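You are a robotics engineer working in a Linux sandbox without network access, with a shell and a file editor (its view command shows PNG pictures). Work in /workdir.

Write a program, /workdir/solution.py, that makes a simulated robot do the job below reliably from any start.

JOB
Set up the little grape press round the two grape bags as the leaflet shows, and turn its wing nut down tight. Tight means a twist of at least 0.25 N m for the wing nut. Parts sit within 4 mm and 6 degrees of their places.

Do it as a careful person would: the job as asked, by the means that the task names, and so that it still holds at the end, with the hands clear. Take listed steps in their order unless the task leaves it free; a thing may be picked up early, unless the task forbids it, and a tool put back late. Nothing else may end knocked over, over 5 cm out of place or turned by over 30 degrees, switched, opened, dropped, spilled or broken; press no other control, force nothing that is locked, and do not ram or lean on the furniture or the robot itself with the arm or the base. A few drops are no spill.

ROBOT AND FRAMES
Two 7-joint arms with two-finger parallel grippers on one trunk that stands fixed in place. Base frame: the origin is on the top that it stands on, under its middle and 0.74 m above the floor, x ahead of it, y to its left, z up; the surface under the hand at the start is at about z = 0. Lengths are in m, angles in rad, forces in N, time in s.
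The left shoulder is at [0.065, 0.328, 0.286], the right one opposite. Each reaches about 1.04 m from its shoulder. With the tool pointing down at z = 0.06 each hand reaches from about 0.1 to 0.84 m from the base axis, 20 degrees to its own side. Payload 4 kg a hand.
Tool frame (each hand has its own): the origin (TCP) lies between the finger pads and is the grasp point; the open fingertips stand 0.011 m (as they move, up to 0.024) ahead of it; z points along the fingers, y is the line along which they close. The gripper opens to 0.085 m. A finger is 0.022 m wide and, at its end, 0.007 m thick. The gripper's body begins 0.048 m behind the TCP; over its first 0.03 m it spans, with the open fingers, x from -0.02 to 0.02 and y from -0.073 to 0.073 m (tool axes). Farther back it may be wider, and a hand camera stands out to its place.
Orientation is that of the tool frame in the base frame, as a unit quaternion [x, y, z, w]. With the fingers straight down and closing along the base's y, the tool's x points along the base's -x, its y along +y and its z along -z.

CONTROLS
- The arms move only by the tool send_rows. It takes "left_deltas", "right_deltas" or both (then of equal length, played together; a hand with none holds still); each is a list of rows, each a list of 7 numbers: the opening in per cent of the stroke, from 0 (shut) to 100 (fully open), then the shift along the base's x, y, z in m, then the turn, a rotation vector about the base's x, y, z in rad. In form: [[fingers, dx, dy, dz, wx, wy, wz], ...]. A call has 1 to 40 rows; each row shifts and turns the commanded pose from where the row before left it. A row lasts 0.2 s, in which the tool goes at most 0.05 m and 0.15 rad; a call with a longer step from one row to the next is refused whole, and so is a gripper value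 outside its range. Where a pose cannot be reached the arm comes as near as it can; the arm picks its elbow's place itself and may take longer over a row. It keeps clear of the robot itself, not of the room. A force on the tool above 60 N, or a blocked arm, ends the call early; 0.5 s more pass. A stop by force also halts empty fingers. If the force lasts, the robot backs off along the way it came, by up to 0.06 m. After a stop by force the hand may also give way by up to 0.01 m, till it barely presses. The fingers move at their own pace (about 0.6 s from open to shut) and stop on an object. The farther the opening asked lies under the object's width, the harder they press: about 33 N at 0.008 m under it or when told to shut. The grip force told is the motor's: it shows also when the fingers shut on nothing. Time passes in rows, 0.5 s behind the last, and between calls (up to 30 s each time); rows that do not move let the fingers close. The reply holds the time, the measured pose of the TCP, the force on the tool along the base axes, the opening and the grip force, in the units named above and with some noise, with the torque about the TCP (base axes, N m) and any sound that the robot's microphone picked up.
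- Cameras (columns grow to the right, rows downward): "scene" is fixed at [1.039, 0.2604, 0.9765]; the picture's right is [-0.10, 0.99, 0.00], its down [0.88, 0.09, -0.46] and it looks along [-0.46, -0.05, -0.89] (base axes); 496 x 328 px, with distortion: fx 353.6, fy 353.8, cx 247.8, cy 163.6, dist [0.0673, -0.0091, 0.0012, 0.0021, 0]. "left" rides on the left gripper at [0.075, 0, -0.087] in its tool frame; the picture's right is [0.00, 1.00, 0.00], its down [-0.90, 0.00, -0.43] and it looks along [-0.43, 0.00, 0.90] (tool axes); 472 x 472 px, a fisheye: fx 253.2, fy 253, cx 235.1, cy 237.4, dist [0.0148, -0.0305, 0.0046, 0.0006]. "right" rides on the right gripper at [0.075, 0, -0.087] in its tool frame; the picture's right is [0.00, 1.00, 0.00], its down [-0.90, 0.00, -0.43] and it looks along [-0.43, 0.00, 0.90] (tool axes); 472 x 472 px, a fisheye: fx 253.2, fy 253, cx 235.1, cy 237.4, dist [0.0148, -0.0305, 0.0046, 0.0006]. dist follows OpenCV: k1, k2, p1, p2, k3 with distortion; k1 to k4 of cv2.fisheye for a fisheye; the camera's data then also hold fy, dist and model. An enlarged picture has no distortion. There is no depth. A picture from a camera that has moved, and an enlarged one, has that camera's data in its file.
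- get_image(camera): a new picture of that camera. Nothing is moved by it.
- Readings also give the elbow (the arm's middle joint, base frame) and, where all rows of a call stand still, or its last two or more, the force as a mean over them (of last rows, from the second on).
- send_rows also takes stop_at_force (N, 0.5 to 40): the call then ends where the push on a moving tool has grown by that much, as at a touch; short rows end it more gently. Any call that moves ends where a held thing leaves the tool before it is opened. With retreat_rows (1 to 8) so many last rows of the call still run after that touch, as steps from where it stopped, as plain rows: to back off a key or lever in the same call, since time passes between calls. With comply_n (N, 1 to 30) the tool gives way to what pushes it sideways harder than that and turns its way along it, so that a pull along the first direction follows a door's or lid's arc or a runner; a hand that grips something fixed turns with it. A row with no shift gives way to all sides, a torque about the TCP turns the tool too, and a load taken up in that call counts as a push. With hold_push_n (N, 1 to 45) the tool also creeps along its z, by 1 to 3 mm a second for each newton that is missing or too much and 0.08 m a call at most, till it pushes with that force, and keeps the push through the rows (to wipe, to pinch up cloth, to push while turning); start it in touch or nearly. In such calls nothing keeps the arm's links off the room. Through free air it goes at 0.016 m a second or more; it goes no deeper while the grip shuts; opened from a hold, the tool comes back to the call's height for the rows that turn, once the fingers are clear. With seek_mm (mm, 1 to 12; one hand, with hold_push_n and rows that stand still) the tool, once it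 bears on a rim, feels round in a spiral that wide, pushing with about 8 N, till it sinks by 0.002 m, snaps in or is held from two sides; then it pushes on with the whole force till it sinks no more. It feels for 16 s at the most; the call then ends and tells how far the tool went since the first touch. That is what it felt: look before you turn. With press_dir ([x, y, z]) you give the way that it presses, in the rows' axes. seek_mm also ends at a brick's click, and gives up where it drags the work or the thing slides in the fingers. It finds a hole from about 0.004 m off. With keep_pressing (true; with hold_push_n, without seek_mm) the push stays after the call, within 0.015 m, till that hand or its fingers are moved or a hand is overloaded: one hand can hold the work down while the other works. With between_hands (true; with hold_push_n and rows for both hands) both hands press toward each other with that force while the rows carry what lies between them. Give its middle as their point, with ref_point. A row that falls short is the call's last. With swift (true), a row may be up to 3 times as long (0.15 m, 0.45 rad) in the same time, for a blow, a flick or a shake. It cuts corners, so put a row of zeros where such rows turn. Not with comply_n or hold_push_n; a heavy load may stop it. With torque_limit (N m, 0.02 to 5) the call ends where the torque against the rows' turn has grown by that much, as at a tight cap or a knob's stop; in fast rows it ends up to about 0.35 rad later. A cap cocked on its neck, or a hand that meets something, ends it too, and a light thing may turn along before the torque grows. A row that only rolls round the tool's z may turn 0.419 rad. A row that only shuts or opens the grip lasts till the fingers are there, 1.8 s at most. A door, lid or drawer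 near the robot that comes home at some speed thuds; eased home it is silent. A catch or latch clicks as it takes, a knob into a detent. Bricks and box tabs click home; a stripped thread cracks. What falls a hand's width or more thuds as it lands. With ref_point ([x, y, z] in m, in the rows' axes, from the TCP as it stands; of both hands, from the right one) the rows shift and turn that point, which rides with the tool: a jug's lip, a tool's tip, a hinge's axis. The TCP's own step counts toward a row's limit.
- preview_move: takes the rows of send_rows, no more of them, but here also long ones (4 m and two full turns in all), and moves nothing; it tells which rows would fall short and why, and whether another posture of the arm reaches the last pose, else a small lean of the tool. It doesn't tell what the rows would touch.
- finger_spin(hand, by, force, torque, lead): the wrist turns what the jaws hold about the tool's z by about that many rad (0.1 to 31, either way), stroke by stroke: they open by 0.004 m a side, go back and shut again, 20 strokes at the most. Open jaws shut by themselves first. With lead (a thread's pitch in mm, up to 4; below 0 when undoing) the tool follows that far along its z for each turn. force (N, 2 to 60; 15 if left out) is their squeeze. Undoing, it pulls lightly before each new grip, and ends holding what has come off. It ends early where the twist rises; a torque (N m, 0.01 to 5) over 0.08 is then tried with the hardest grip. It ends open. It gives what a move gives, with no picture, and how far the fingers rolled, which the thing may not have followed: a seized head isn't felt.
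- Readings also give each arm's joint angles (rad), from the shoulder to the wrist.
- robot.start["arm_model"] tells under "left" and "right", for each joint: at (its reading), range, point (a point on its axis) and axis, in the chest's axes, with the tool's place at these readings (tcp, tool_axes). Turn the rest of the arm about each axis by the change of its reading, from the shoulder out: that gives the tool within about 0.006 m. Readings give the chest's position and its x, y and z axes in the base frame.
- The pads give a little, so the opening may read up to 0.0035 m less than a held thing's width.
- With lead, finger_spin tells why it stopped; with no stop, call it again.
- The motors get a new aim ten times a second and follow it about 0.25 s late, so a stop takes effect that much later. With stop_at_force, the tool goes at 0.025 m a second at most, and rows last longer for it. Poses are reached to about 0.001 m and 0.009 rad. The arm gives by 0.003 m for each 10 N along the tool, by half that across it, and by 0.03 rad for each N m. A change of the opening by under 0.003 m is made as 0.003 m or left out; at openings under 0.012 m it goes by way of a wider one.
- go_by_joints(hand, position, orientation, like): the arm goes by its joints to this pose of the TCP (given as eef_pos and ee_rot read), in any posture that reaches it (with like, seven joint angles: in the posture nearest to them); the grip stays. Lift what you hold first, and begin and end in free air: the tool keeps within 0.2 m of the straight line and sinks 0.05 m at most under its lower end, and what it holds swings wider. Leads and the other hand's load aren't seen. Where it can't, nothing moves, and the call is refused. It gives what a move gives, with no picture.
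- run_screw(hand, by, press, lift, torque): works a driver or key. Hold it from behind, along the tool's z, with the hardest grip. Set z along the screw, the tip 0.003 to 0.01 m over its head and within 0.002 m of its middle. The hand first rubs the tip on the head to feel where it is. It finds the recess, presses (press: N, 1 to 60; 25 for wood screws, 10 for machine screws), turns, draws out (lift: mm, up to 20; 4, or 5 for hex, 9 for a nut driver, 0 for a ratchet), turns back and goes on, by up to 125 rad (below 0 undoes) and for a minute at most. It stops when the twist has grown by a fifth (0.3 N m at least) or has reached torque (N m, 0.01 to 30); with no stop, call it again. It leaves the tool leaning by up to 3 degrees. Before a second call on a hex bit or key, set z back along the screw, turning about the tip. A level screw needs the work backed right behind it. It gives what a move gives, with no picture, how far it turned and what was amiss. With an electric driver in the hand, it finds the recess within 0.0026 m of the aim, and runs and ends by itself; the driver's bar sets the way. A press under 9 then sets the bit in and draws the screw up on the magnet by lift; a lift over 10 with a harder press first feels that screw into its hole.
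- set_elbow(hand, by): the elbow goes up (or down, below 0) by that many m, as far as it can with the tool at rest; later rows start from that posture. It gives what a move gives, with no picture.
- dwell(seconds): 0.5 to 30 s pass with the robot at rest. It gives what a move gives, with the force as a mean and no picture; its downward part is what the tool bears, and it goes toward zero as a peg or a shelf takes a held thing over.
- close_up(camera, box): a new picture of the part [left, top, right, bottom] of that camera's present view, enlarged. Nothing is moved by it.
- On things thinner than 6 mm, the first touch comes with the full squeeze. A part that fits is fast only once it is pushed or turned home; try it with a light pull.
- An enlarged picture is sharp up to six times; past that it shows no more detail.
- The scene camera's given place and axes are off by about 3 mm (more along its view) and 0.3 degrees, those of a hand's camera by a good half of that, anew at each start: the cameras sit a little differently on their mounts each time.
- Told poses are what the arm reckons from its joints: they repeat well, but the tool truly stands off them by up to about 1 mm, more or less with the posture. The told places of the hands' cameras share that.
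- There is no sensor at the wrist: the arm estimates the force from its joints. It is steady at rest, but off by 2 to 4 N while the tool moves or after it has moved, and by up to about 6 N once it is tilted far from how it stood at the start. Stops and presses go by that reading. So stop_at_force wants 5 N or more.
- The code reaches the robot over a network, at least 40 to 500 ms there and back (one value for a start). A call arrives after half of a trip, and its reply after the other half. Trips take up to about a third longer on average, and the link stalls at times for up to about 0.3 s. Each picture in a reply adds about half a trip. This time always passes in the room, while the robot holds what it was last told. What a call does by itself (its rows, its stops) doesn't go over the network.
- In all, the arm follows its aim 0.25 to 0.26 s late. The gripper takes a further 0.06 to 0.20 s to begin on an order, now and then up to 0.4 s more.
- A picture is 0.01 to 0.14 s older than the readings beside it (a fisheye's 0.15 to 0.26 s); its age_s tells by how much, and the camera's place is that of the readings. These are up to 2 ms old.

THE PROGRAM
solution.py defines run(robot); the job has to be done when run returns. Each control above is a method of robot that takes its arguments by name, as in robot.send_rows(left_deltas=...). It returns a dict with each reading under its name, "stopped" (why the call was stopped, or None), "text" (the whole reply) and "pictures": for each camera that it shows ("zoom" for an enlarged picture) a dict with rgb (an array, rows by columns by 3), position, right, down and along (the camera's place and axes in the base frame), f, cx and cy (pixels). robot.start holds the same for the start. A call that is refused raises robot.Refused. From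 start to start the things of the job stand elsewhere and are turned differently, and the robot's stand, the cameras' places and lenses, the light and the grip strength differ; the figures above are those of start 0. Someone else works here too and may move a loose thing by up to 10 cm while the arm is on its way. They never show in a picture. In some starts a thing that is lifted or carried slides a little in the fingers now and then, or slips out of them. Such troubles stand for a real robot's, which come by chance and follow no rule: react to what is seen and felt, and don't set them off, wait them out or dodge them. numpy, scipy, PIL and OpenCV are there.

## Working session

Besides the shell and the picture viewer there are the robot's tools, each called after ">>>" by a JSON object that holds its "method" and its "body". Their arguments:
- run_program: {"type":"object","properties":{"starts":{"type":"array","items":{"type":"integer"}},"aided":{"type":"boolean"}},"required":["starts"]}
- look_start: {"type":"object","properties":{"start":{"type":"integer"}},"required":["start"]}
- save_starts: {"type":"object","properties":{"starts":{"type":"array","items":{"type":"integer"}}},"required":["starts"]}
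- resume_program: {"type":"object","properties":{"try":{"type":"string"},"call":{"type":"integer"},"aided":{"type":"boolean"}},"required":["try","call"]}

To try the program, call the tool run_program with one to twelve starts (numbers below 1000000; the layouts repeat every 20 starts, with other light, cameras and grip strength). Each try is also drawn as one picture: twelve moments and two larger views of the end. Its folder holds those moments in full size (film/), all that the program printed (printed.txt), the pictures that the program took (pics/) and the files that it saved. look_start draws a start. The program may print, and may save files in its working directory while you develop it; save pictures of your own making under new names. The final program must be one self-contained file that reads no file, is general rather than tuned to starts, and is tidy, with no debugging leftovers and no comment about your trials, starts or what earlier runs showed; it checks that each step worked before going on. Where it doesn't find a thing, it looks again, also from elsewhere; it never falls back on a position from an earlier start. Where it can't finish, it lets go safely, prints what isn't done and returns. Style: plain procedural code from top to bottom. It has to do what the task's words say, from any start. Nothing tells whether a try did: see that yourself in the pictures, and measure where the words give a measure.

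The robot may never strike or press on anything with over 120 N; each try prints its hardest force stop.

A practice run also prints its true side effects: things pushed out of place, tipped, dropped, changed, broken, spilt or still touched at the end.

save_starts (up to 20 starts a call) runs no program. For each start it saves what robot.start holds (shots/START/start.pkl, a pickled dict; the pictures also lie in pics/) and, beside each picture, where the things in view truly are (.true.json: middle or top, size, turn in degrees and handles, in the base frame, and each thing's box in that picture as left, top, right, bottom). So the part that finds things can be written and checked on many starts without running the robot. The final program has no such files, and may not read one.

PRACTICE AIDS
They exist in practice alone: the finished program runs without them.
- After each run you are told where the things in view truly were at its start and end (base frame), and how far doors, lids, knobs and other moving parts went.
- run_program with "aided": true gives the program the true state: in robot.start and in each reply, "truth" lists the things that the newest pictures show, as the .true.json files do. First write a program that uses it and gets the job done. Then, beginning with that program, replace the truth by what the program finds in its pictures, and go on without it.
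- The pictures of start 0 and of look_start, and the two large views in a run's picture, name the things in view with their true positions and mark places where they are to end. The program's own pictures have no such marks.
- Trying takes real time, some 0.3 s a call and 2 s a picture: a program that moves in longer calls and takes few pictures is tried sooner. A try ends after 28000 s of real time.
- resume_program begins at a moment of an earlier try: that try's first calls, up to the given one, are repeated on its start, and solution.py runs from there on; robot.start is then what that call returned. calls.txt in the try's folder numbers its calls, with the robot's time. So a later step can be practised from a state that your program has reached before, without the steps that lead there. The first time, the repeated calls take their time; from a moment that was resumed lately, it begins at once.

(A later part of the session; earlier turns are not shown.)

View /workdir/v/a.png

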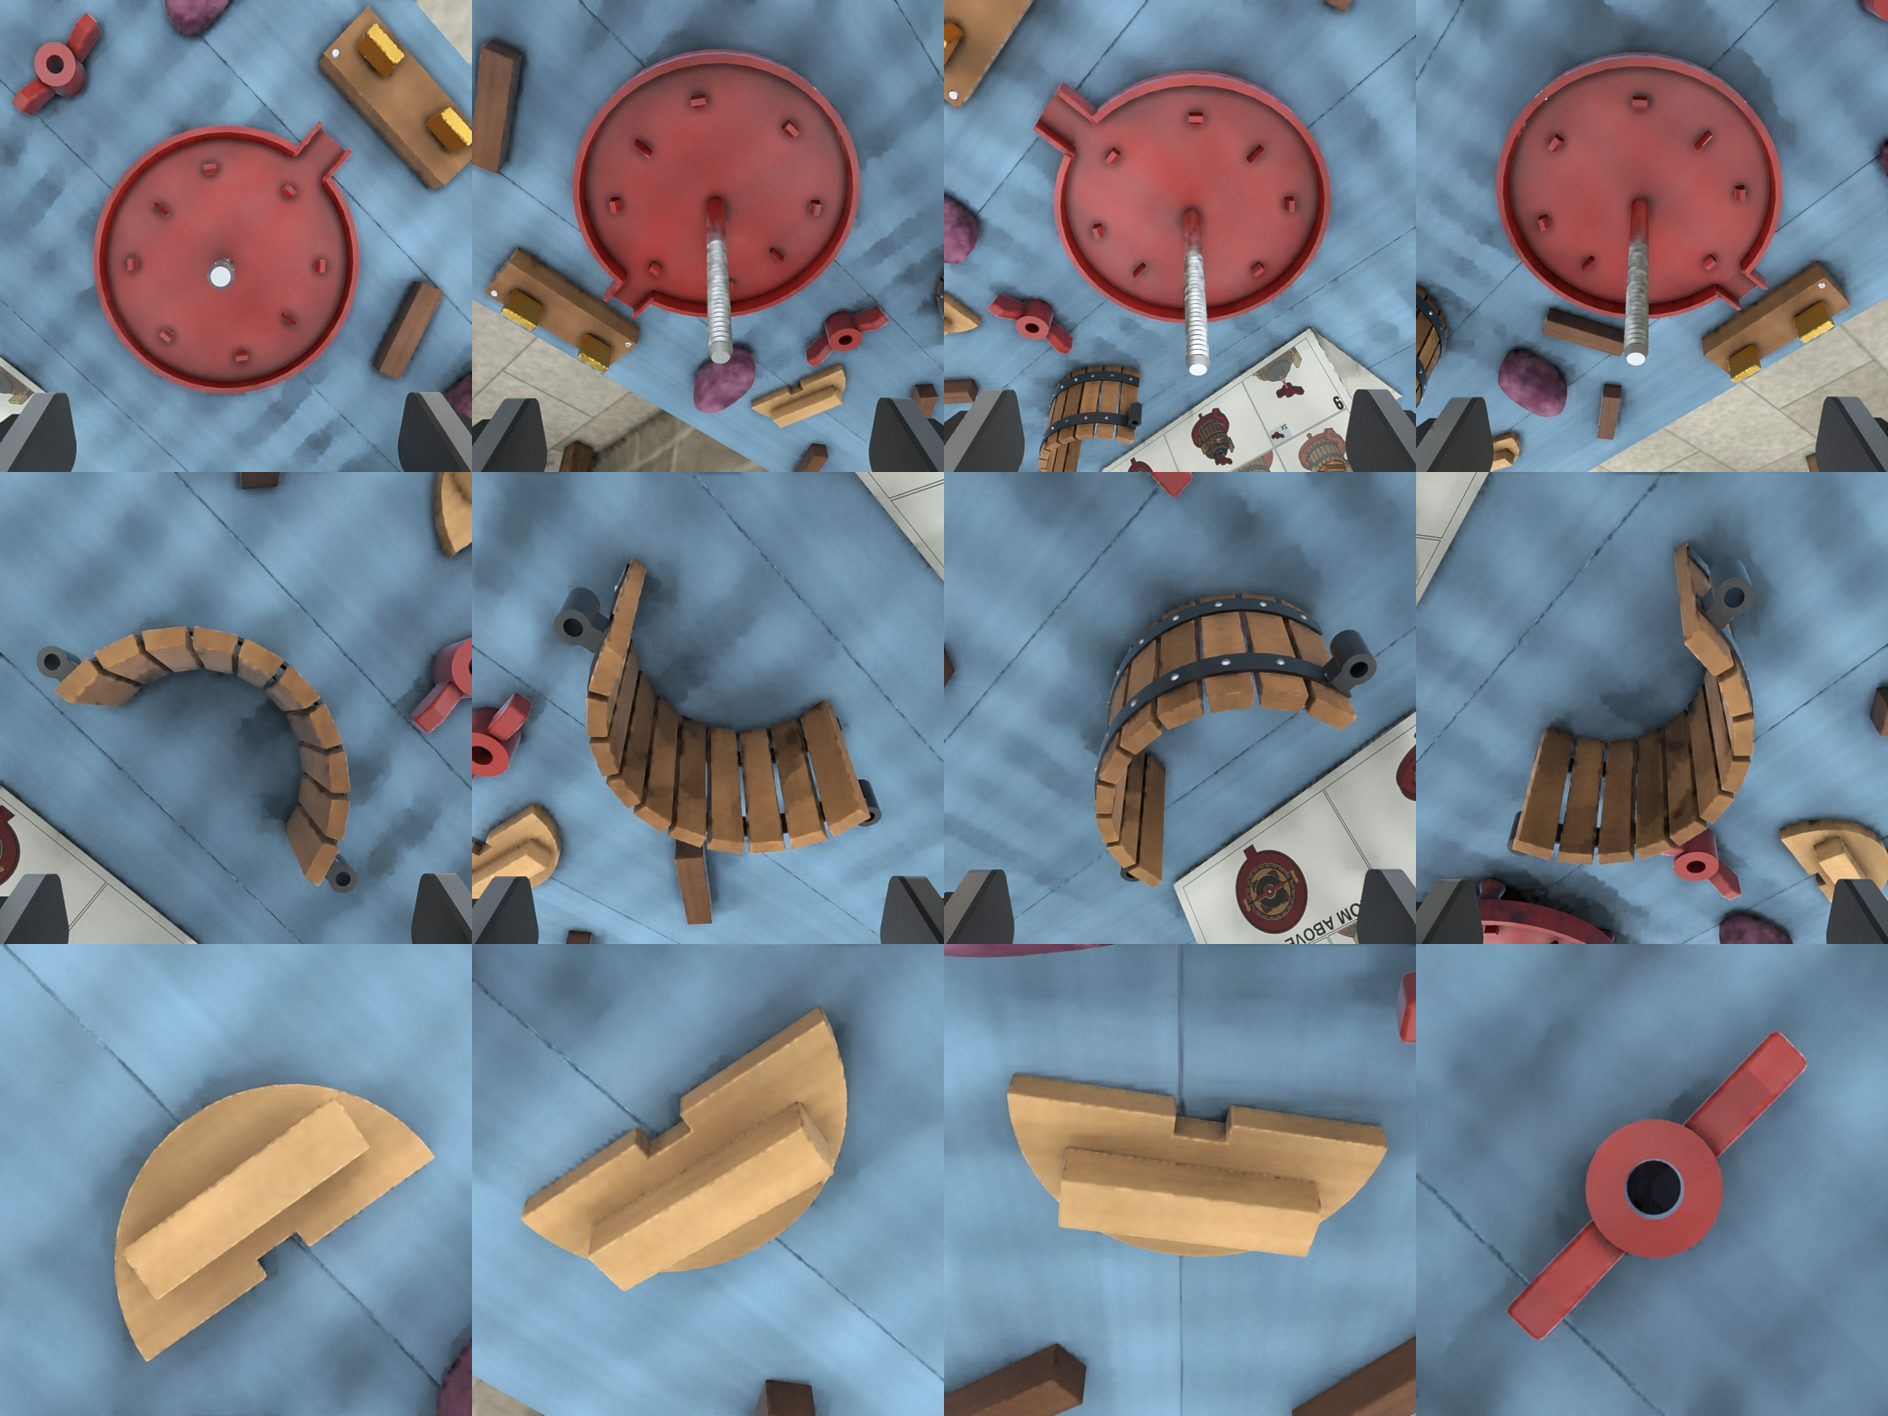

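View /workdir/v/b.png

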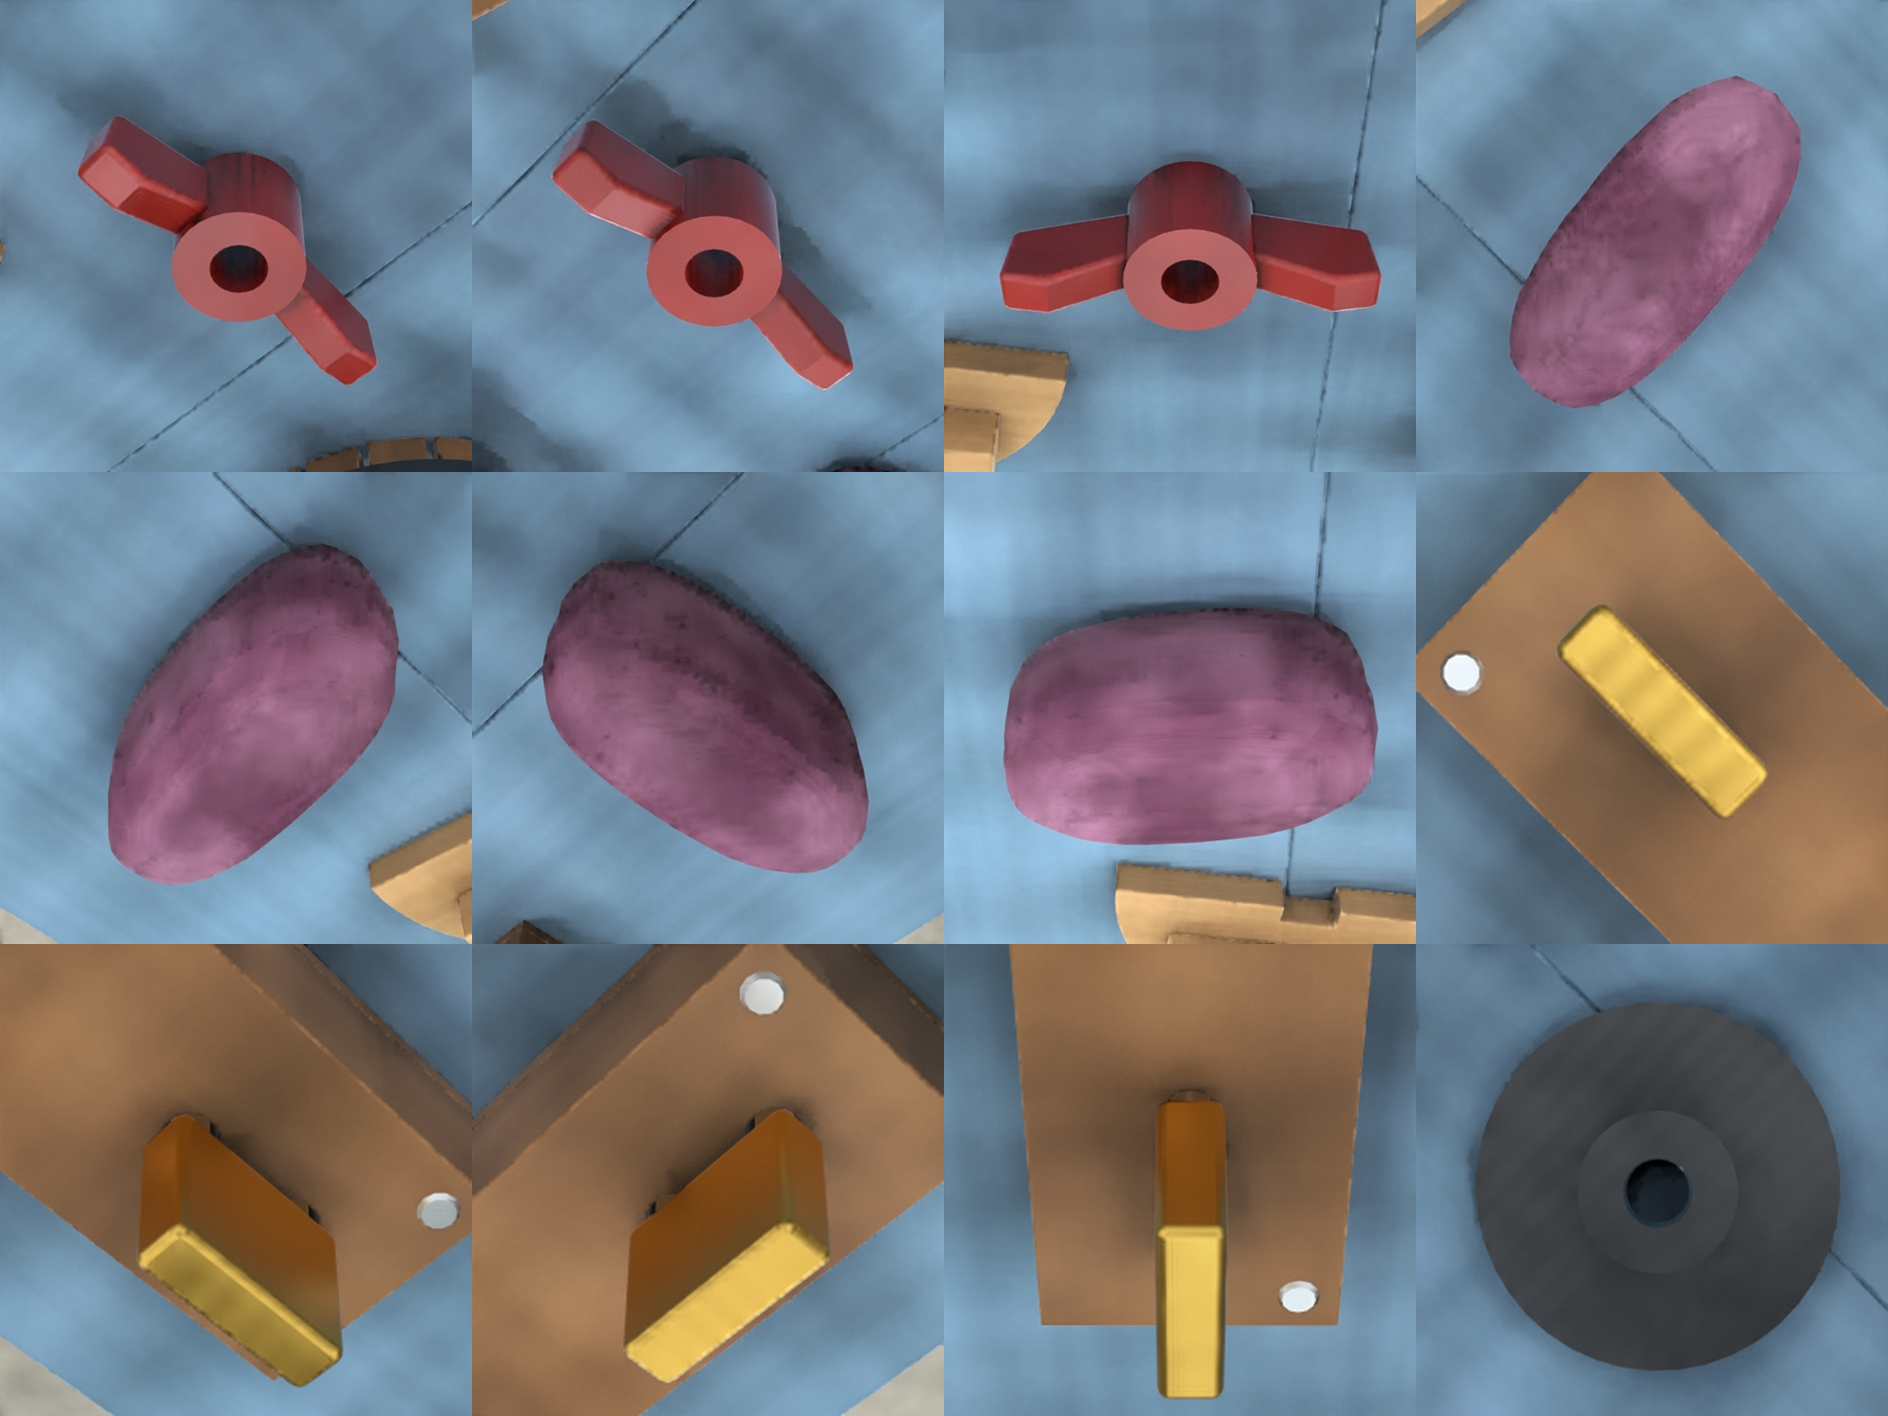

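View /workdir/v/c.png

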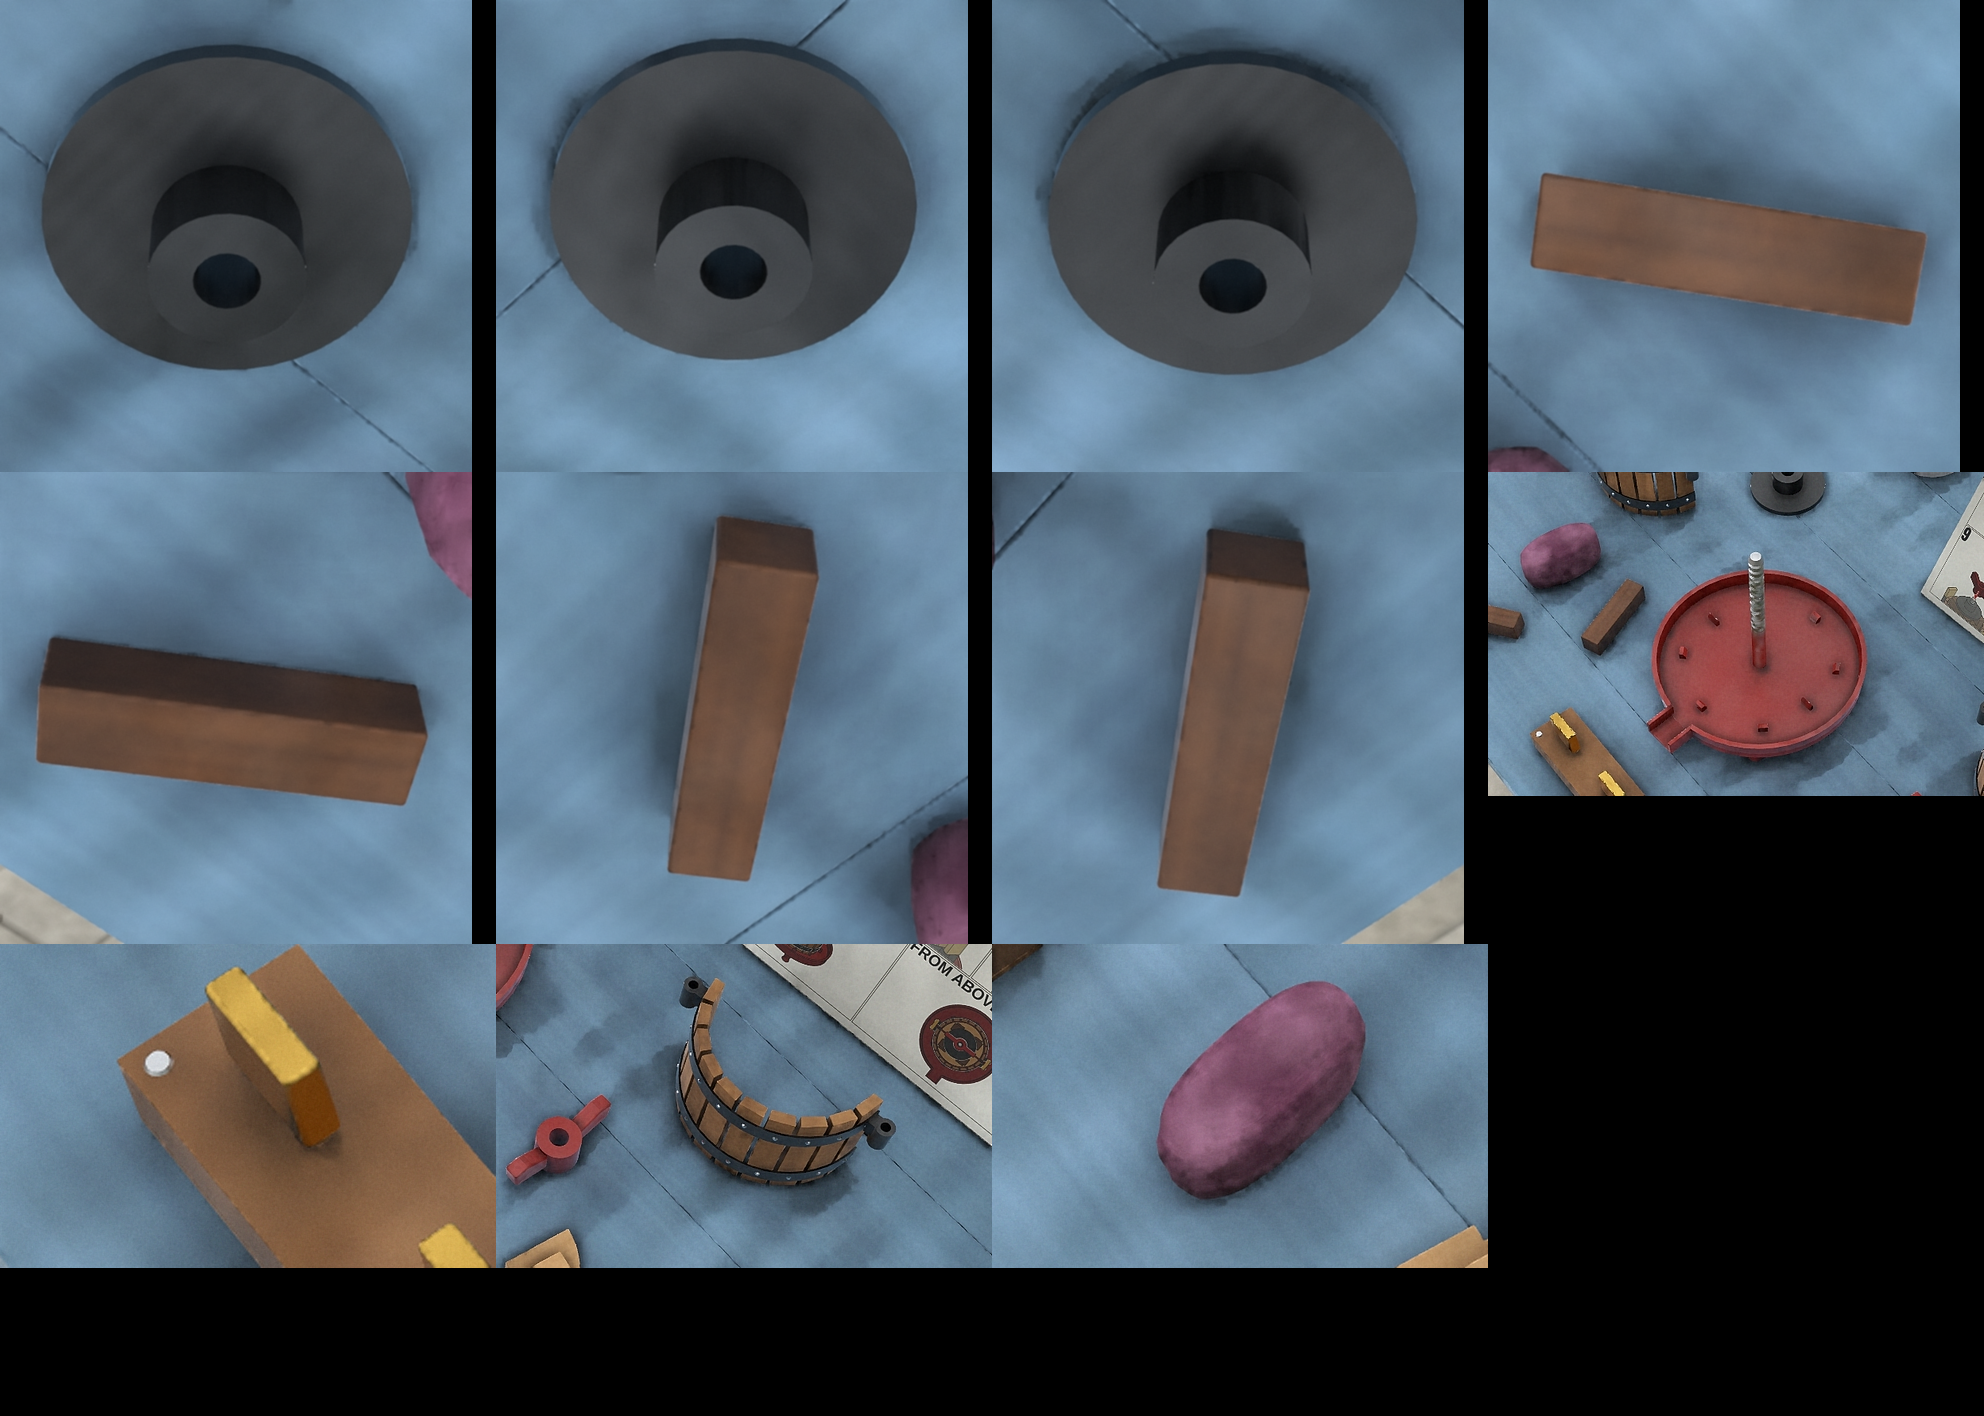

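```bash
cd /workdir; cat > src/a_geom.py <<'EOF'
import itertools

import cv2
import numpy as np
from scipy.spatial.transform import Rotation

UP = np.array([0.0, 0.0, 1.0])
HANDS = ("left", "right")


# ---------------------------------------------------------------- poses

def unit(v):
    v = np.asarray(v, float)
    return v / (np.linalg.norm(v, axis=-1, keepdims=True) + 1e-12)


def turn(vec):
    """Rotation matrix of a rotation vector."""
    return cv2.Rodrigues(np.asarray(vec, float))[0]


def rotvec(R):
    return Rotation.from_matrix(R).as_rotvec()


def pose(p=(0, 0, 0), R=np.eye(3)):
    T = np.eye(4)
    T[:3, :3], T[:3, 3] = R, p
    return T


def flat(x, y, z=0.0, yaw=0.0):
    return pose((x, y, z), turn((0, 0, yaw)))


def inv(T):
    return pose(-T[:3, :3].T @ T[:3, 3], T[:3, :3].T)


def apply(T, points):
    return np.asarray(points, float) @ T[:3, :3].T + T[:3, 3]


def shifted(T, by):
    return pose(T[:3, 3] + by, T[:3, :3])


def twisted(T, twist, about):
    """T shifted by twist[:3] and turned by twist[3:] about a point."""
    R = turn(twist[3:])
    return pose(about + twist[:3] + R @ (T[:3, 3] - about), R @ T[:3, :3])


def yaw_of(T):
    return np.arctan2(T[1, 0], T[0, 0])


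def wrap(angle, period=2 * np.pi):
    return (angle + period / 2) % period - period / 2


def gap(A, B):
    """Distance and angle between two poses."""
    return np.linalg.norm(A[:3, 3] - B[:3, 3]), np.linalg.norm(rotvec(A[:3, :3].T @ B[:3, :3]))


# ---------------------------------------------------------------- solids

def loft(rings, colour, solid=True, edges=True):
    """A piece stretched over rings of equally many corners: its faces, edges and corners."""
    V = np.array(rings, float)
    caps = [unit(np.cross(r - r.mean(0), np.roll(r, -1, 0) - r.mean(0)).sum(0)) for r in (V[0], V[-1])]
    if caps[1] @ (V[-1].mean(0) - V[0].mean(0)) < 0:
        return loft(V[:, ::-1], colour, solid, edges)
    W = np.roll(V, -1, 1)
    side = unit(np.cross(W[1:] - V[:-1], V[1:] - W[:-1]))
    faces = np.concatenate([np.broadcast_to(-caps[0], V[:1].shape), side, np.broadcast_to(caps[1], V[:1].shape)])
    lines = np.concatenate([np.stack([V, W, faces[:-1], faces[1:]], 2).reshape(-1, 4, 3),
                            np.stack([V[:-1], V[1:], side, np.roll(side, 1, 1)], 2).reshape(-1, 4, 3)])
    corners = V.reshape(-1, 3)
    normals = np.concatenate([[-caps[0], caps[1]], side.reshape(-1, 3)])
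    return {"corners": corners, "normals": normals, "offsets": (corners @ normals.T).max(0), "colour": colour,
            "solid": solid, "lines": lines if edges else lines[:0], "middle": corners.mean(0),
            "radius": np.linalg.norm(corners - corners.mean(0), axis=1).max()}


def prism(outline, z0, z1, colour, place=np.eye(4), **options):
    rings = [apply(place, np.c_[outline, np.broadcast_to(z, len(outline))]) for z in (z0, z1)]
    return loft(rings, colour, **options)


def rectangle(x0, x1, y0, y1):
    return np.array([[x0, y0], [x1, y0], [x1, y1], [x0, y1]])


def arc(radius, a0, a1, count):
    a = np.linspace(a0, a1, count)
    return radius * np.c_[np.cos(a), np.sin(a)]


def circle(radius, count=24, at=(0, 0)):
    return arc(radius, 0, 2 * np.pi, count + 1)[:-1] + at


def bore(outline, z):
    """The rim of a hole in a face that looks up."""
    piece = prism(outline, z - 1e-4, z, None, solid=False)
    top = piece["lines"][len(outline):2 * len(outline)].copy()
    top[:, 2] = unit(UP + 0.02 * top[:, 2])
    piece["lines"], piece["crease"] = top, True
    return piece


def model(pieces, spacing=0.003):
    """Pieces joined to a model, with points sampled along their edges."""
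    lines = np.concatenate([p["lines"] for p in pieces])
    owner = np.concatenate([np.full(len(p["lines"]), i) for i, p in enumerate(pieces)])
    crease = np.array([p.get("crease", False) for p in pieces])[owner] | ((lines[:, 2] * lines[:, 3]).sum(1) < 0.6)
    counts = np.maximum(1, np.round(np.linalg.norm(lines[:, 1] - lines[:, 0], axis=1) / spacing)).astype(int)
    line = np.repeat(np.arange(len(lines)), counts)
    part = np.concatenate([(np.arange(n) + 0.5) / n for n in counts] + [np.zeros(0)])
    corners = np.concatenate([p["corners"] for p in pieces])
    middle = (corners.min(0) + corners.max(0)) / 2
    return {"pieces": pieces, "line": line, "part": part, "owner": owner[line], "crease": crease[line],
            "points": lines[line, 0] + part[:, None] * (lines[line, 1] - lines[line, 0]),
            "runs": unit(lines[line, 1] - lines[line, 0]), "faces": lines[line, 2:],
            "corners": corners, "middle": middle, "radius": np.linalg.norm(corners - middle, axis=1).max()}


def hidden(points, eye, blockers):
    """Which points lie behind a solid of the blockers (model, pose, growth), seen from the eye."""
    out = np.zeros(len(points), bool)
    for shape, T, growth in blockers:
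        back = inv(T)
        e = apply(back, eye)
        rays = apply(back, points) - e
        length = np.linalg.norm(rays, axis=1)
        rays /= length[:, None]
        for piece in shape["pieces"]:
            if not piece["solid"]:
                continue
            to = piece["middle"] - e
            near = np.flatnonzero(~out & (to @ to - (rays @ to) ** 2 < (piece["radius"] + abs(growth)) ** 2))
            if len(near):
                slope = rays[near] @ piece["normals"].T
                cross = (piece["offsets"] + growth - piece["normals"] @ e) / np.where(slope == 0, 1e-12, slope)
                enter = np.where(slope < 0, cross, 0).max(1)
                leave = np.where(slope >= 0, cross, 9).min(1)
                out[near] = enter < np.minimum(leave, length[near] - 0.0005)
    return out


def depth_in(points, shape, T):
    """How deep each point lies in a model; below 0 it is at least that far outside."""
    local = apply(inv(T), points)
    out = np.linalg.norm(local - shape["middle"], axis=1)
    near = np.flatnonzero(out < shape["radius"] + 0.06)
    out = np.full(len(points), -0.06)
    for piece in shape["pieces"]:
        if piece["solid"] and len(near):
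            close = near[np.linalg.norm(local[near] - piece["middle"], axis=1) < piece["radius"] + 0.06]
            out[close] = np.maximum(out[close], (piece["offsets"] - local[close] @ piece["normals"].T).min(1))
    return out

EOF
cat > src/c_fit.py <<'EOF'

# ---------------------------------------------------------------- fitting models to pictures

def project(view, points):
    """Pixels of points given in the base frame."""
    x, y, z = apply(inv(view["pose"]), np.atleast_2d(points)).T
    k = view.get("dist")
    if view.get("model") == "fisheye":
        r = np.hypot(x, y) + 1e-12
        a = np.arctan2(r, z)
        scale = a * (1 + a * a * (k[0] + a * a * (k[1] + a * a * (k[2] + a * a * k[3])))) / r
        u, v = x * scale, y * scale
    else:
        u, v = x / np.maximum(z, 1e-3), y / np.maximum(z, 1e-3)
        if k is not None:
            r2 = np.minimum(u * u + v * v, 2.0)
            scale = 1 + r2 * (k[0] + r2 * (k[1] + r2 * k[4]))
            u, v = (u * scale + 2 * k[2] * u * v + k[3] * (r2 + 2 * u * u),
                    v * scale + 2 * k[3] * u * v + k[2] * (r2 + 2 * v * v))
    return np.stack([view["cx"] + view["f"] * u, view["cy"] + view.get("fy", view["f"]) * v], 1)


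def in_picture(view, pixels, border=3):
    rows, cols = view["rgb"].shape[:2]
    inside = ((pixels >= border) & (pixels <= np.array([cols, rows]) - 1 - border)).all(1)
    if view.get("model") == "fisheye":
        inside &= np.hypot(pixels[:, 0] - view["cx"], pixels[:, 1] - view["cy"]) < 1.08 * view["f"]
    return inside


def sample(image, pixels):
    flat_pixels = np.asarray(pixels, np.float32).reshape(-1, 2)
    padded = np.resize(flat_pixels, (len(flat_pixels) // 1000 + 1, 1000, 2))
    values = cv2.remap(image, padded, None, cv2.INTER_LINEAR, borderMode=cv2.BORDER_REPLICATE)
    return values.reshape(-1, *image.shape[2:])[:len(flat_pixels)].reshape(*pixels.shape[:-1], *image.shape[2:])


def seen_edges(view, shape, T, blockers=()):
    """Indices of the model's edge points that a view shows."""
    eye = view["pose"][:3, 3]
    facing = np.einsum("nfk,nk->nf", shape["faces"], apply(inv(T), eye) - shape["points"]) > 0
    index = np.flatnonzero((facing[:, 0] != facing[:, 1]) | (shape["crease"] & facing[:, 0]))
    index = index[in_picture(view, project(view, apply(T, shape["points"][index])))]
    blockers = [(shape, T, -0.0002), *blockers, *view.get("blockers", ())]
    return index[~hidden(apply(T, shape["points"][index]), eye, blockers)]


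def edge_profiles(view, shape, T, reach, blockers=()):
    """Contrast across each visible edge, out to reach metres on either side, and how a shift moves the edge."""
    index = seen_edges(view, shape, T, blockers)
    points = apply(T, shape["points"][index])
    pixels = project(view, points)
    moves = np.stack([project(view, points + 1e-5 * axis) - pixels for axis in np.eye(3)], 2) / 1e-5
    along = np.einsum("nij,nj->ni", moves, shape["runs"][index] @ T[:3, :3].T)
    scale = np.linalg.norm(moves, axis=(1, 2)) / np.sqrt(2)
    keep = np.linalg.norm(along, axis=1) > 0.25 * scale
    if keep.sum() < 5:
        return None
    index, points, pixels, moves, along = index[keep], points[keep], pixels[keep], moves[keep], unit(along[keep])
    across = np.stack([along[:, 1], -along[:, 0]], 1)
    scale = float(np.median(scale))
    step = max(0.6, reach * scale / 28)
    count = int(max(6, reach * scale / step)) + 2
    offsets = step * np.arange(-count, count + 1)
    image = cv2.GaussianBlur(view["rgb"].astype(np.float32), (0, 0), max(0.7, 0.7 * step))
    line = pixels[:, None] + offsets[None, :, None] * across[:, None]
    spread = max(1.0, 0.001 * scale)
    colour = sum(sample(image, line + s * spread * along[:, None]) for s in (-1, 0, 1)) / 3
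    change = (colour[:, 2:] - colour[:, :-2]) @ CONTRAST / (colour[:, 1:-1].mean(2, keepdims=True) + 25)
    strength = np.linalg.norm(change, axis=2) * max(1.0, 1.1 / step)
    return {"index": index, "points": points, "pixels": pixels, "across": across, "strength": strength, "step": step,
            "scale": scale, "slope": np.einsum("ni,nij->nj", across, moves)}


def edge_peaks(profile):
    """Offsets in pixels of the contrast peaks across each edge, and how much each counts (0 to 1)."""
    s = profile["strength"]
    before, here, after = s[:, :-2], s[:, 1:-1], s[:, 2:]
    fine = np.clip(0.5 * (before - after) / np.minimum(before - 2 * here + after, -1e-9), -0.5, 0.5)
    offsets = (np.arange(here.shape[1]) - here.shape[1] // 2 + fine) * profile["step"]
    weight = here ** 2 / (here ** 2 + 0.07 ** 2) * (0.6 + 0.4 * here / (here + 0.3))
    return offsets, np.where((here >= before) & (here > after), weight, 0)


def pull(profile, moved, width):
    """For edges moved by so many pixels: what is left to the nearest good peak, and its weight."""
    offsets, weight = profile.setdefault("peaks", edge_peaks(profile)) if "peaks" not in profile else profile["peaks"]
    rest = offsets - moved[:, None]
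    near = weight * np.exp(-0.5 * (rest / width) ** 2)
    rows, best = np.arange(len(rest)), near.argmax(1)
    return rest[rows, best], near[rows, best]


def twist_slope(profile, about):
    return np.c_[profile["slope"], np.cross(profile["points"] - about, profile["slope"])]


def freedom(shifts, turns, axes=np.eye(3)):
    """Twists by which a pose is unsure: shifts along and turns (degrees) about the given axes."""
    spans = np.zeros((6, 6))
    spans[:3, :3], spans[3:, 3:] = axes * shifts, axes * np.radians(turns)
    return spans[:, np.abs(spans).sum(0) > 0]


def coarse_search(profiles, spans, about, size):
    """The twist, out of a grid over the three widest freedoms, that lays the most edges on contrast."""
    moves = np.linalg.norm(spans[:3], axis=0) + size * np.linalg.norm(spans[3:], axis=0)
    wide = np.argsort(-moves)[:3]
    cell = max(0.0006, (np.prod(2 * moves[wide]) / 6000) ** (1 / len(wide)))
    grid = np.array(list(itertools.product(*[np.linspace(-1, 1, 2 * int(m / cell) + 1) * (m >= cell)
                                             for m in moves[wide]])))
    twists = grid @ spans[:, wide].T
    total, count = np.zeros(len(grid)), 0
    for profile in profiles:
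        some = slice(None, None, len(profile["index"]) // 300 + 1)
        offsets, weight = (a[some] for a in edge_peaks(profile))
        width = max(0.6 * cell * profile["scale"] / profile["step"], 1.0)
        places = np.arange(weight.shape[1])
        near = (weight[:, None, :] * np.exp(-0.5 * ((places[:, None] - places) / width) ** 2)).max(2)
        near[:, [0, -1]] = 0
        moved = twist_slope(profile, about)[some] @ twists.T / profile["step"] + len(places) // 2
        total += np.take_along_axis(near, np.clip(np.rint(moved), 0, len(places) - 1).astype(int), 1).sum(0)
        count += len(near)
    return twists[np.argmax(total / count - 0.02 * (grid ** 2).sum(1))]


def fit(views, shape, T, spans, blockers=(), about=None, search=True):
    """Moves a model within its freedoms till its edges lie on those in the views.

    Returns the pose, the share of its visible edge points that found an edge, and their number."""
    start, anchor = T, shape["middle"] if about is None else apply(inv(T), about)
    size = 0.7 * shape["radius"]
    for span in ((spans, 0.4 * spans) if search else ()):
        about = apply(T, anchor)
        reach = np.linalg.norm(span[:3], axis=0).max() * 1.4 + size * np.linalg.norm(span[3:], axis=0).max()
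        profiles = [p for p in (edge_profiles(v, shape, T, reach + 0.001, blockers) for v in views) if p]
        if profiles:
            T = twisted(T, coarse_search(profiles, span, about, size), about)
    share, count = 0.0, 0
    for width in (0.0009, 0.0005, 0.00035):
        about = apply(T, anchor)
        profiles = [p for p in (edge_profiles(v, shape, T, 4 * width, blockers) for v in views) if p]
        if not profiles:
            return start, 0.0, 0
        so_far = np.r_[about - apply(start, anchor), rotvec(T[:3, :3] @ start[:3, :3].T)]
        so_far = np.linalg.lstsq(spans, so_far, rcond=None)[0]
        x = np.zeros(spans.shape[1])
        for _ in range(5):
            normal, right, found = 4 * np.eye(len(x)), -4 * (so_far + x), []
            for profile in profiles:
                slope = twist_slope(profile, about) @ spans
                pixels = max(width * profile["scale"], 0.8)
                rest, weight = pull(profile, slope @ x, pixels)
                found.append(weight)
                weight = weight / max(0.0007 * profile["scale"], 1.5) ** 2
                normal += slope.T @ (weight[:, None] * slope)
                right += slope.T @ (weight * rest)
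            x += np.linalg.solve(normal, right)
        T = twisted(T, spans @ x, about)
        share, count = np.mean(np.concatenate(found) > 0.15), sum(map(len, found))
    return T, share, count

EOF
sed -i 's/^HANDS = .*/&\nCONTRAST = np.array([[0.33, 1.0, 0.0], [0.33, -1.0, -1.0], [0.33, 0.0, 1.0]], np.float32)/' src/a_geom.py
sed -i 's/    offsets, weight = profile.setdefault.*/    if "peaks" not in profile:\n        profile["peaks"] = edge_peaks(profile)\n    offsets, weight = profile["peaks"]/' src/c_fit.py
cat > src/x_param.py <<'EOF'
from types import SimpleNamespace as NS
PAR=dict(
 pan=dict(R=.110,r=.104,zb=.024,zf=.034,zr=.048,sw=.016,si=.012,sy=.135,lr0=.076,lr1=.082,lw=.005,lh=.042,la=.873,rr0=.064,rr1=.076,rw=.002,rh=.042,sr=.0065,st=.209),
 half=dict(ri=.065,ro=.073,w=.0105,a0=.175,h=.1,ex=.085,ey=.010,er=.007,eb=.0038,e0=.068,e1=.09,hr=.0755,h0=.012,h1=.024,h2=.074,h3=.086,ha=.06),
 board=dict(R=.0625,c=.0025,nw=.009,nd=.009,t=.010,bl=.042,b0=.021,b1=.039,h=.030),
 block=dict(l=.045,w=.011,h=.022),
 plate=dict(R=.044,t=.006,r=.018,h=.026,b=.0075),
 nut=dict(r=.017,h=.028,b=.007,w=.006,z0=.008,z1=.026,x2=.036,z2=.034,x3=.048,z3=.031,x4=.046,z4=.016),
 staple=dict(w=.005,l=.017,z0=.027,z1=.057),
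 holder=dict(l=.075,w=.025,h=.028),
 bag=dict(a=.046,b=.021,e=.8,h=.05,s0=.8,z1=.008,z2=.042,s3=.75,s1=1.,s2=.98,sm=1.),
)
def build(kind,P):
    p=NS(**P)
    if kind=='pan':
        a=np.arcsin(p.sw/p.R);b=np.arcsin(p.si/p.r);q=-np.pi/2
        out=np.r_[[[p.sw,-p.sy]],arc(p.R,q+a,q+2*np.pi-a,48),[[-p.sw,-p.sy]]]
        inn=np.r_[[[-p.si,-p.sy]],arc(p.r,q+2*np.pi-b,q+b,48),[[p.si,-p.sy]]]
        L=[prism(np.r_[out,inn],np.r_[np.full(50,p.zb),np.full(50,p.zf)],p.zr,'red',solid=False),prism(circle(p.r),p.zb,p.zf,'red',edges=False),prism(circle(p.sr,16),p.zf,p.st,'grey')]
        for s in (1,-1):
            for d in (-p.la,0,p.la): L.append(prism(rectangle(p.lr0,p.lr1,-p.lw,p.lw),p.zf,p.lh,'red',flat(0,0,0,s*np.pi/2+d)))
            L.append(prism(rectangle(s*p.rr0,s*p.rr1,-p.rw,p.rw),p.zf,p.rh,'red'))
        return L
    if kind=='half':
        L=[prism(rectangle(p.ri,p.ro,-p.w,p.w),0,p.h,'wood',flat(0,0,0,a)) for a in np.linspace(p.a0,np.pi-p.a0,9)]
        for s in (1,-1):
            L+=[prism(circle(p.er,16,(s*p.ex,p.ey)),p.e0,p.e1,'dark'),bore(circle(p.eb,12,(s*p.ex,p.ey)),p.e1)]
        for z0,z1 in ((p.h0,p.h1),(p.h2,p.h3)):
            L.append(prism(np.r_[arc(p.hr,p.ha,np.pi-p.ha,25),arc(p.hr-.004,np.pi-p.ha,p.ha,25)],z0,z1,'dark',solid=False))
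        return L
    if kind=='board':
        a=np.arcsin(p.c/p.R)
        return [prism(np.r_[arc(p.R,a,np.pi-a,25),[[-p.nw,p.c],[-p.nw,p.nd],[p.nw,p.nd],[p.nw,p.c]]],0,p.t,'wood'),prism(rectangle(-p.bl,p.bl,p.b0,p.b1),p.t,p.h,'wood')]
    if kind in('block','holder'): return [prism(rectangle(-p.l,p.l,-p.w,p.w),0,p.h,'wood')]
    if kind=='plate': return [prism(circle(p.R,48),0,p.t,'dark'),prism(circle(p.r,32),p.t,p.h,'dark'),bore(circle(p.b),p.h)]
    if kind=='nut':
        w=np.array([[.015,p.z0],[p.x4,p.z4],[p.x3,p.z3],[p.x2,p.z2],[.015,p.z1]])
        return [prism(circle(p.r,32),0,p.h,'red'),bore(circle(p.b),p.h)]+[loft([np.c_[s*w[:,0],np.full(5,y),w[:,1]] for y in (-p.w,p.w)],'red') for s in (1,-1)]
    if kind=='staple': return [prism(rectangle(-p.w,p.w,-p.l,p.l),p.z0,p.z1,'yellow')]
    if kind=='bag':
        c=circle(1,24);o=np.sign(c)*np.abs(c)**p.e
        return [loft([np.c_[o*[p.a-(1-s)*p.b,p.b*s],np.full(24,z)] for s,z in ((p.s0,0),(p.s1,p.z1),(p.sm,p.h/2),(p.s2,p.z2),(p.s3,p.h))],'purple')]
EOF
cat > dev.py <<'EOF'
import pickle,json,glob,sys,time
from PIL import Image
def load(*names):
    for n in names: exec(compile(open(f'/workdir/src/{n}.py').read(),n,'exec'),G)
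G={}
def mkview(pic,cam=None):
    import numpy as np
    from scipy.spatial.transform import Rotation
    v=dict(pic); R=Rotation.from_matrix(np.stack([pic['right'],pic['down'],pic['along']],1)).as_matrix()
    v['pose']=G['pose'](pic['position'],R); v['camera']=cam
    return v
def overlay(view,items,sc=2,blockers=()):
    import numpy as np,cv2
    im=cv2.resize(view['rgb'],None,fx=sc,fy=sc,interpolation=cv2.INTER_CUBIC)
    for k,(m,T) in enumerate(items):
        i=G['seen_edges'](view,m,T,blockers)
        if not len(i): continue
        for p in G['project'](view,G['apply'](T,m['points'][i])):
            cv2.circle(im,(int(((p[0]+.5)*sc-.5)*16),int(((p[1]+.5)*sc-.5)*16)),int(8*sc),[(0,255,0),(255,255,0),(0,255,255)][k%3],-1,cv2.LINE_AA,4)
    return im
def sheet(ims,cols,name,sc=1):
    w=max(i.shape[1] for i in ims);h=max(i.shape[0] for i in ims)
    M=Image.new('RGB',(w*cols,h*((len(ims)+cols-1)//cols)))
    for i,m in enumerate(ims): M.paste(Image.fromarray(m),((i%cols)*w,(i//cols)*h))
    if sc!=1: M=M.resize((int(M.width*sc),int(M.height*sc)),Image.LANCZOS)
    M.save('/workdir/v/'+name)
EOF
cat > t_model.py <<'EOF'
from dev import *
load('a_geom','c_fit','x_param'); globals().update(G)
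np.set_printoptions(precision=4,suppress=True,linewidth=160)
log=pickle.load(open('runs/007_start0/explore.pkl','rb'))
tr=json.load(open('shots/0/pics/000_scene.true.json'))['things']
KIND={0:'pan',7:'half',10:'board',14:'nut',9:'bag',8:'staple',13:'plate',5:'block'}
OFF={'pan':-.0125,'half':.037,'board':.0325}
V={i:[mkview(r['pictures']['zoom'],h) for j,h,r in log if j==i and h!='scene' and 'zoom' in r['pictures']] for i in KIND}
Ts={}
for i,k in KIND.items():
    t=tr[i];Ts[i]=flat(*t['centre'][:2],t['foot_top_z'][0],np.radians(t['yaw']))@flat(0,-OFF.get(k,0))
    if k in('half','board'):
        c=[fit(V[i],model(build(k,PAR[k])),flat(*t['centre'][:2],0,np.radians(t['yaw'])+a)@flat(0,-OFF[k]),freedom((.005,.005,0),(0,0,4))) for a in (0,np.pi)]
        print(k,[x[1] for x in c]);Ts[i]=max(c,key=lambda x:x[1])[0]
CAM={h:np.eye(4) for h in HANDS}
for i in V:
    for v in V[i]: v['told']=v['pose'].copy()
def edges_of(L): return np.concatenate([p['lines'] for p in L])
for it,width in enumerate([.002]*3+[.0015]*3+[.001]*3+[.0006]*3+[.0004]*4):
    names=[(h,j) for h in HANDS for j in range(6)]+[(i,j) for i in KIND for j in range(3)]+[(KIND[i],n) for i in KIND for n in PAR[KIND[i]]]+[(i,n,j) for i in KIND for n in range(len(V[i])) for j in range(3)]
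    ix={n:k for k,n in enumerate(names)}
    N=np.zeros((len(ix),len(ix)));b=np.zeros(len(ix));stat={}
    for n,k in ix.items():
        N[k,k]=1/(.0004**2) if len(n)==3 else 1/.003**2 if n[1] not in('la','a0','ha','e','s0','s1','s2','s3','sm') else 1/.05**2
        if n in (('pan','st'),('half','h'),('board','h'),('block','h'),('plate','h'),('bag','h'),('bag','sm'),('staple','z1'),('pan','R'),('block','l'),('plate','R')): N[k,k]=1e14
        if len(n)==3: b[k]=-N[k,k]*V[n[0]][n[1]].setdefault('err',np.zeros(3))[n[2]]
    for i,k in KIND.items():
        m=model(build(k,PAR[k]));E=edges_of(m['pieces']);D={}
        for n in PAR[k]:
            dE=(edges_of(build(k,{**PAR[k],n:PAR[k][n]+1e-6}))-E)/1e-6
            D[n]=(dE[m['line'],0]*(1-m['part'][:,None])+dE[m['line'],1]*m['part'][:,None])@Ts[i][:3,:3].T
        for nv,v in enumerate(V[i]):
            v['pose']=shifted(v['told']@CAM[v['camera']],v['err'])
            p=edge_profiles(v,m,Ts[i],4*width)
            rest,w=pull(p,np.zeros(len(p['index'])),max(.8,width*p['scale']))
            stat.setdefault(k,[]).append(round(float(np.mean(w>.15)),2))
            J=np.zeros((len(w),len(ix)))
            S=twist_slope(p,Ts[i][:3,3]);J[:,ix[i,0]:ix[i,0]+3]=S[:,[0,1,5]]
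            S=-twist_slope(p,v['pose'][:3,3]);R=v['pose'][:3,:3];c=ix[v['camera'],0];J[:,c:c+6]=np.c_[S[:,:3]@R,S[:,3:]@R]
            c=ix[i,nv,0];J[:,c:c+3]=S[:,:3]
            for n in PAR[k]: J[:,ix[k,n]]=(D[n][p['index']]*p['slope']).sum(1)
            w=w/max(1,.0004*p['scale'])**2
            N+=J.T@(w[:,None]*J);b+=J.T@(w*rest)
    x=np.linalg.solve(N,b)
    for h in HANDS: c=ix[h,0];CAM[h]=CAM[h]@pose(x[c:c+3],turn(x[c+3:c+6]))
    for i,k in KIND.items():
        c=ix[i,0];Ts[i]=twisted(Ts[i],np.array([x[c],x[c+1],0,0,0,x[c+2]]),Ts[i][:3,3])
        for n in PAR[k]: PAR[k][n]+=x[ix[k,n]]
        for nv,v in enumerate(V[i]): v['err']+=x[ix[i,nv,0]:ix[i,nv,0]+3]
print(stat)
for h in HANDS: print(h,CAM[h][:3,3]*1000,np.degrees(rotvec(CAM[h][:3,:3])))
for i,k in KIND.items(): print(k,Ts[i][:2,3],round(np.degrees(yaw_of(Ts[i])),1),{n:round(float(v),4) for n,v in PAR[k].items()},np.round([v['err']*1000 for v in V[i]],1).tolist())
pickle.dump((PAR,CAM,Ts,V),open('model_fit.pkl','wb'))
sheet([overlay(V[i][n],[(model(build(KIND[i],PAR[KIND[i]]),.002),Ts[i])]) for i,n in ((0,1),(7,1),(7,2),(10,1),(14,3),(9,3))],3,'a.png',.66)
EOF
time python3 t_model.py
```

```text
half [np.float64(0.38795118151129576), np.float64(0.14304223892200052)]
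board [np.float64(0.46164383561643835), np.float64(0.26115485564304464)]
{'pan': [0.97, 0.86, 0.9, 0.85], 'half': [0.65, 0.54, 0.57, 0.59], 'board': [0.99, 0.93, 0.98], 'nut': [1.0, 0.97, 0.97, 1.0], 'bag': [1.0, 0.76, 0.78, 0.66], 'staple': [1.0, 0.91, 0.91, 1.0], 'plate': [0.96, 0.93, 0.94, 0.91], 'block': [1.0, 0.98, 0.99, 0.99]}
left [-1.217   2.2913 -2.8797] [ 0.2721 -0.0161  0.1008]
right [-0.3676  0.4431 -0.1694] [0.1554 0.0785 0.2385]
pan [0.4156 0.1658] 48.9 {'R': 0.11, 'r': 0.1046, 'zb': 0.0268, 'zf': 0.0386, 'zr': 0.0554, 'sw': 0.0141, 'si': 0.0141, 'sy': 0.1345, 'lr0': 0.0767, 'lr1': 0.0828, 'lw': 0.0048, 'lh': 0.0422, 'la': 0.8731, 'rr0': 0.0654, 'rr1': 0.0776, 'rw': 0.0021, 'rh': 0.0437, 'sr': 0.007, 'st': 0.209} [[-0.0, -0.1, 0.1], [0.4, -0.0, -0.3], [-0.3, 0.8, 0.4], [-0.1, -0.6, -0.1]]
half [0.5169 0.4684] -127.2 {'ri': 0.0649, 'ro': 0.0733, 'w': 0.0098, 'a0': 0.1781, 'h': 0.1, 'ex': 0.0855, 'ey': 0.0112, 'er': 0.0071, 'eb': 0.0036, 'e0': 0.0643, 'e1': 0.0863, 'hr': 0.0754, 'h0': 0.0114, 'h1': 0.0256, 'h2': 0.0722, 'h3': 0.0865, 'ha': 0.048} [[0.6, -0.1, 0.2], [-0.6, 0.4, -0.4], [-0.1, -0.6, 0.2], [0.0, 0.3, -0.6]]
board [0.6805 0.2667] -54.4 {'R': 0.0629, 'c': 0.002, 'nw': 0.0091, 'nd': 0.0089, 't': 0.0116, 'bl': 0.0431, 'b0': 0.0189, 'b1': 0.0391, 'h': 0.03} [[0.7, 0.3, -0.0], [-0.4, 0.1, -0.3], [-0.3, -0.4, 0.1]]
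nut [0.5807 0.3065] -44.4 {'r': 0.0172, 'h': 0.0282, 'b': 0.0073, 'w': 0.0058, 'z0': 0.0076, 'z1': 0.0226, 'x2': 0.0363, 'z2': 0.0325, 'x3': 0.0478, 'z3': 0.0309, 'x4': 0.0457, 'z4': 0.0156} [[0.6, 0.1, -0.0], [-0.1, -0.2, -0.2], [-0.1, 0.4, -0.5], [-0.4, -0.4, -0.1]]
bag [0.6476 0.1785] 140.5 {'a': 0.0449, 'b': 0.0214, 'e': 0.7734, 'h': 0.05, 's0': 0.6257, 'z1': 0.0107, 'z2': 0.0415, 's3': 0.9029, 's1': 0.9165, 's2': 0.9491, 'sm': 1.0} [[-0.4, -0.0, -0.1], [0.6, -0.1, 1.4], [-0.8, -1.5, 1.4], [0.6, 1.7, 0.4]]
staple [0.5817 0.0437] 135.0 {'w': 0.0047, 'l': 0.0163, 'z0': 0.0287, 'z1': 0.057} [[0.5, -0.1, 0.1], [-0.4, -0.0, -0.2], [-0.2, 0.2, -0.1], [0.1, -0.0, -0.1]]
plate [0.138  0.1646] 132.1 {'R': 0.044, 't': 0.006, 'r': 0.018, 'h': 0.026, 'b': 0.0076} [[0.3, 0.2, -0.5], [0.3, -0.1, -0.3], [-0.2, 0.1, -0.3], [-0.3, -0.1, -0.3]]
block [ 0.3689 -0.1471] 81.0 {'l': 0.045, 'w': 0.0109, 'h': 0.022} [[0.2, -0.1, 0.3], [-0.2, -0.1, 0.8], [-0.0, -0.0, 0.3], [0.0, 0.3, 0.2]]
real	0m6.524s
user	0m11.008s
sys	0m0.268s
```

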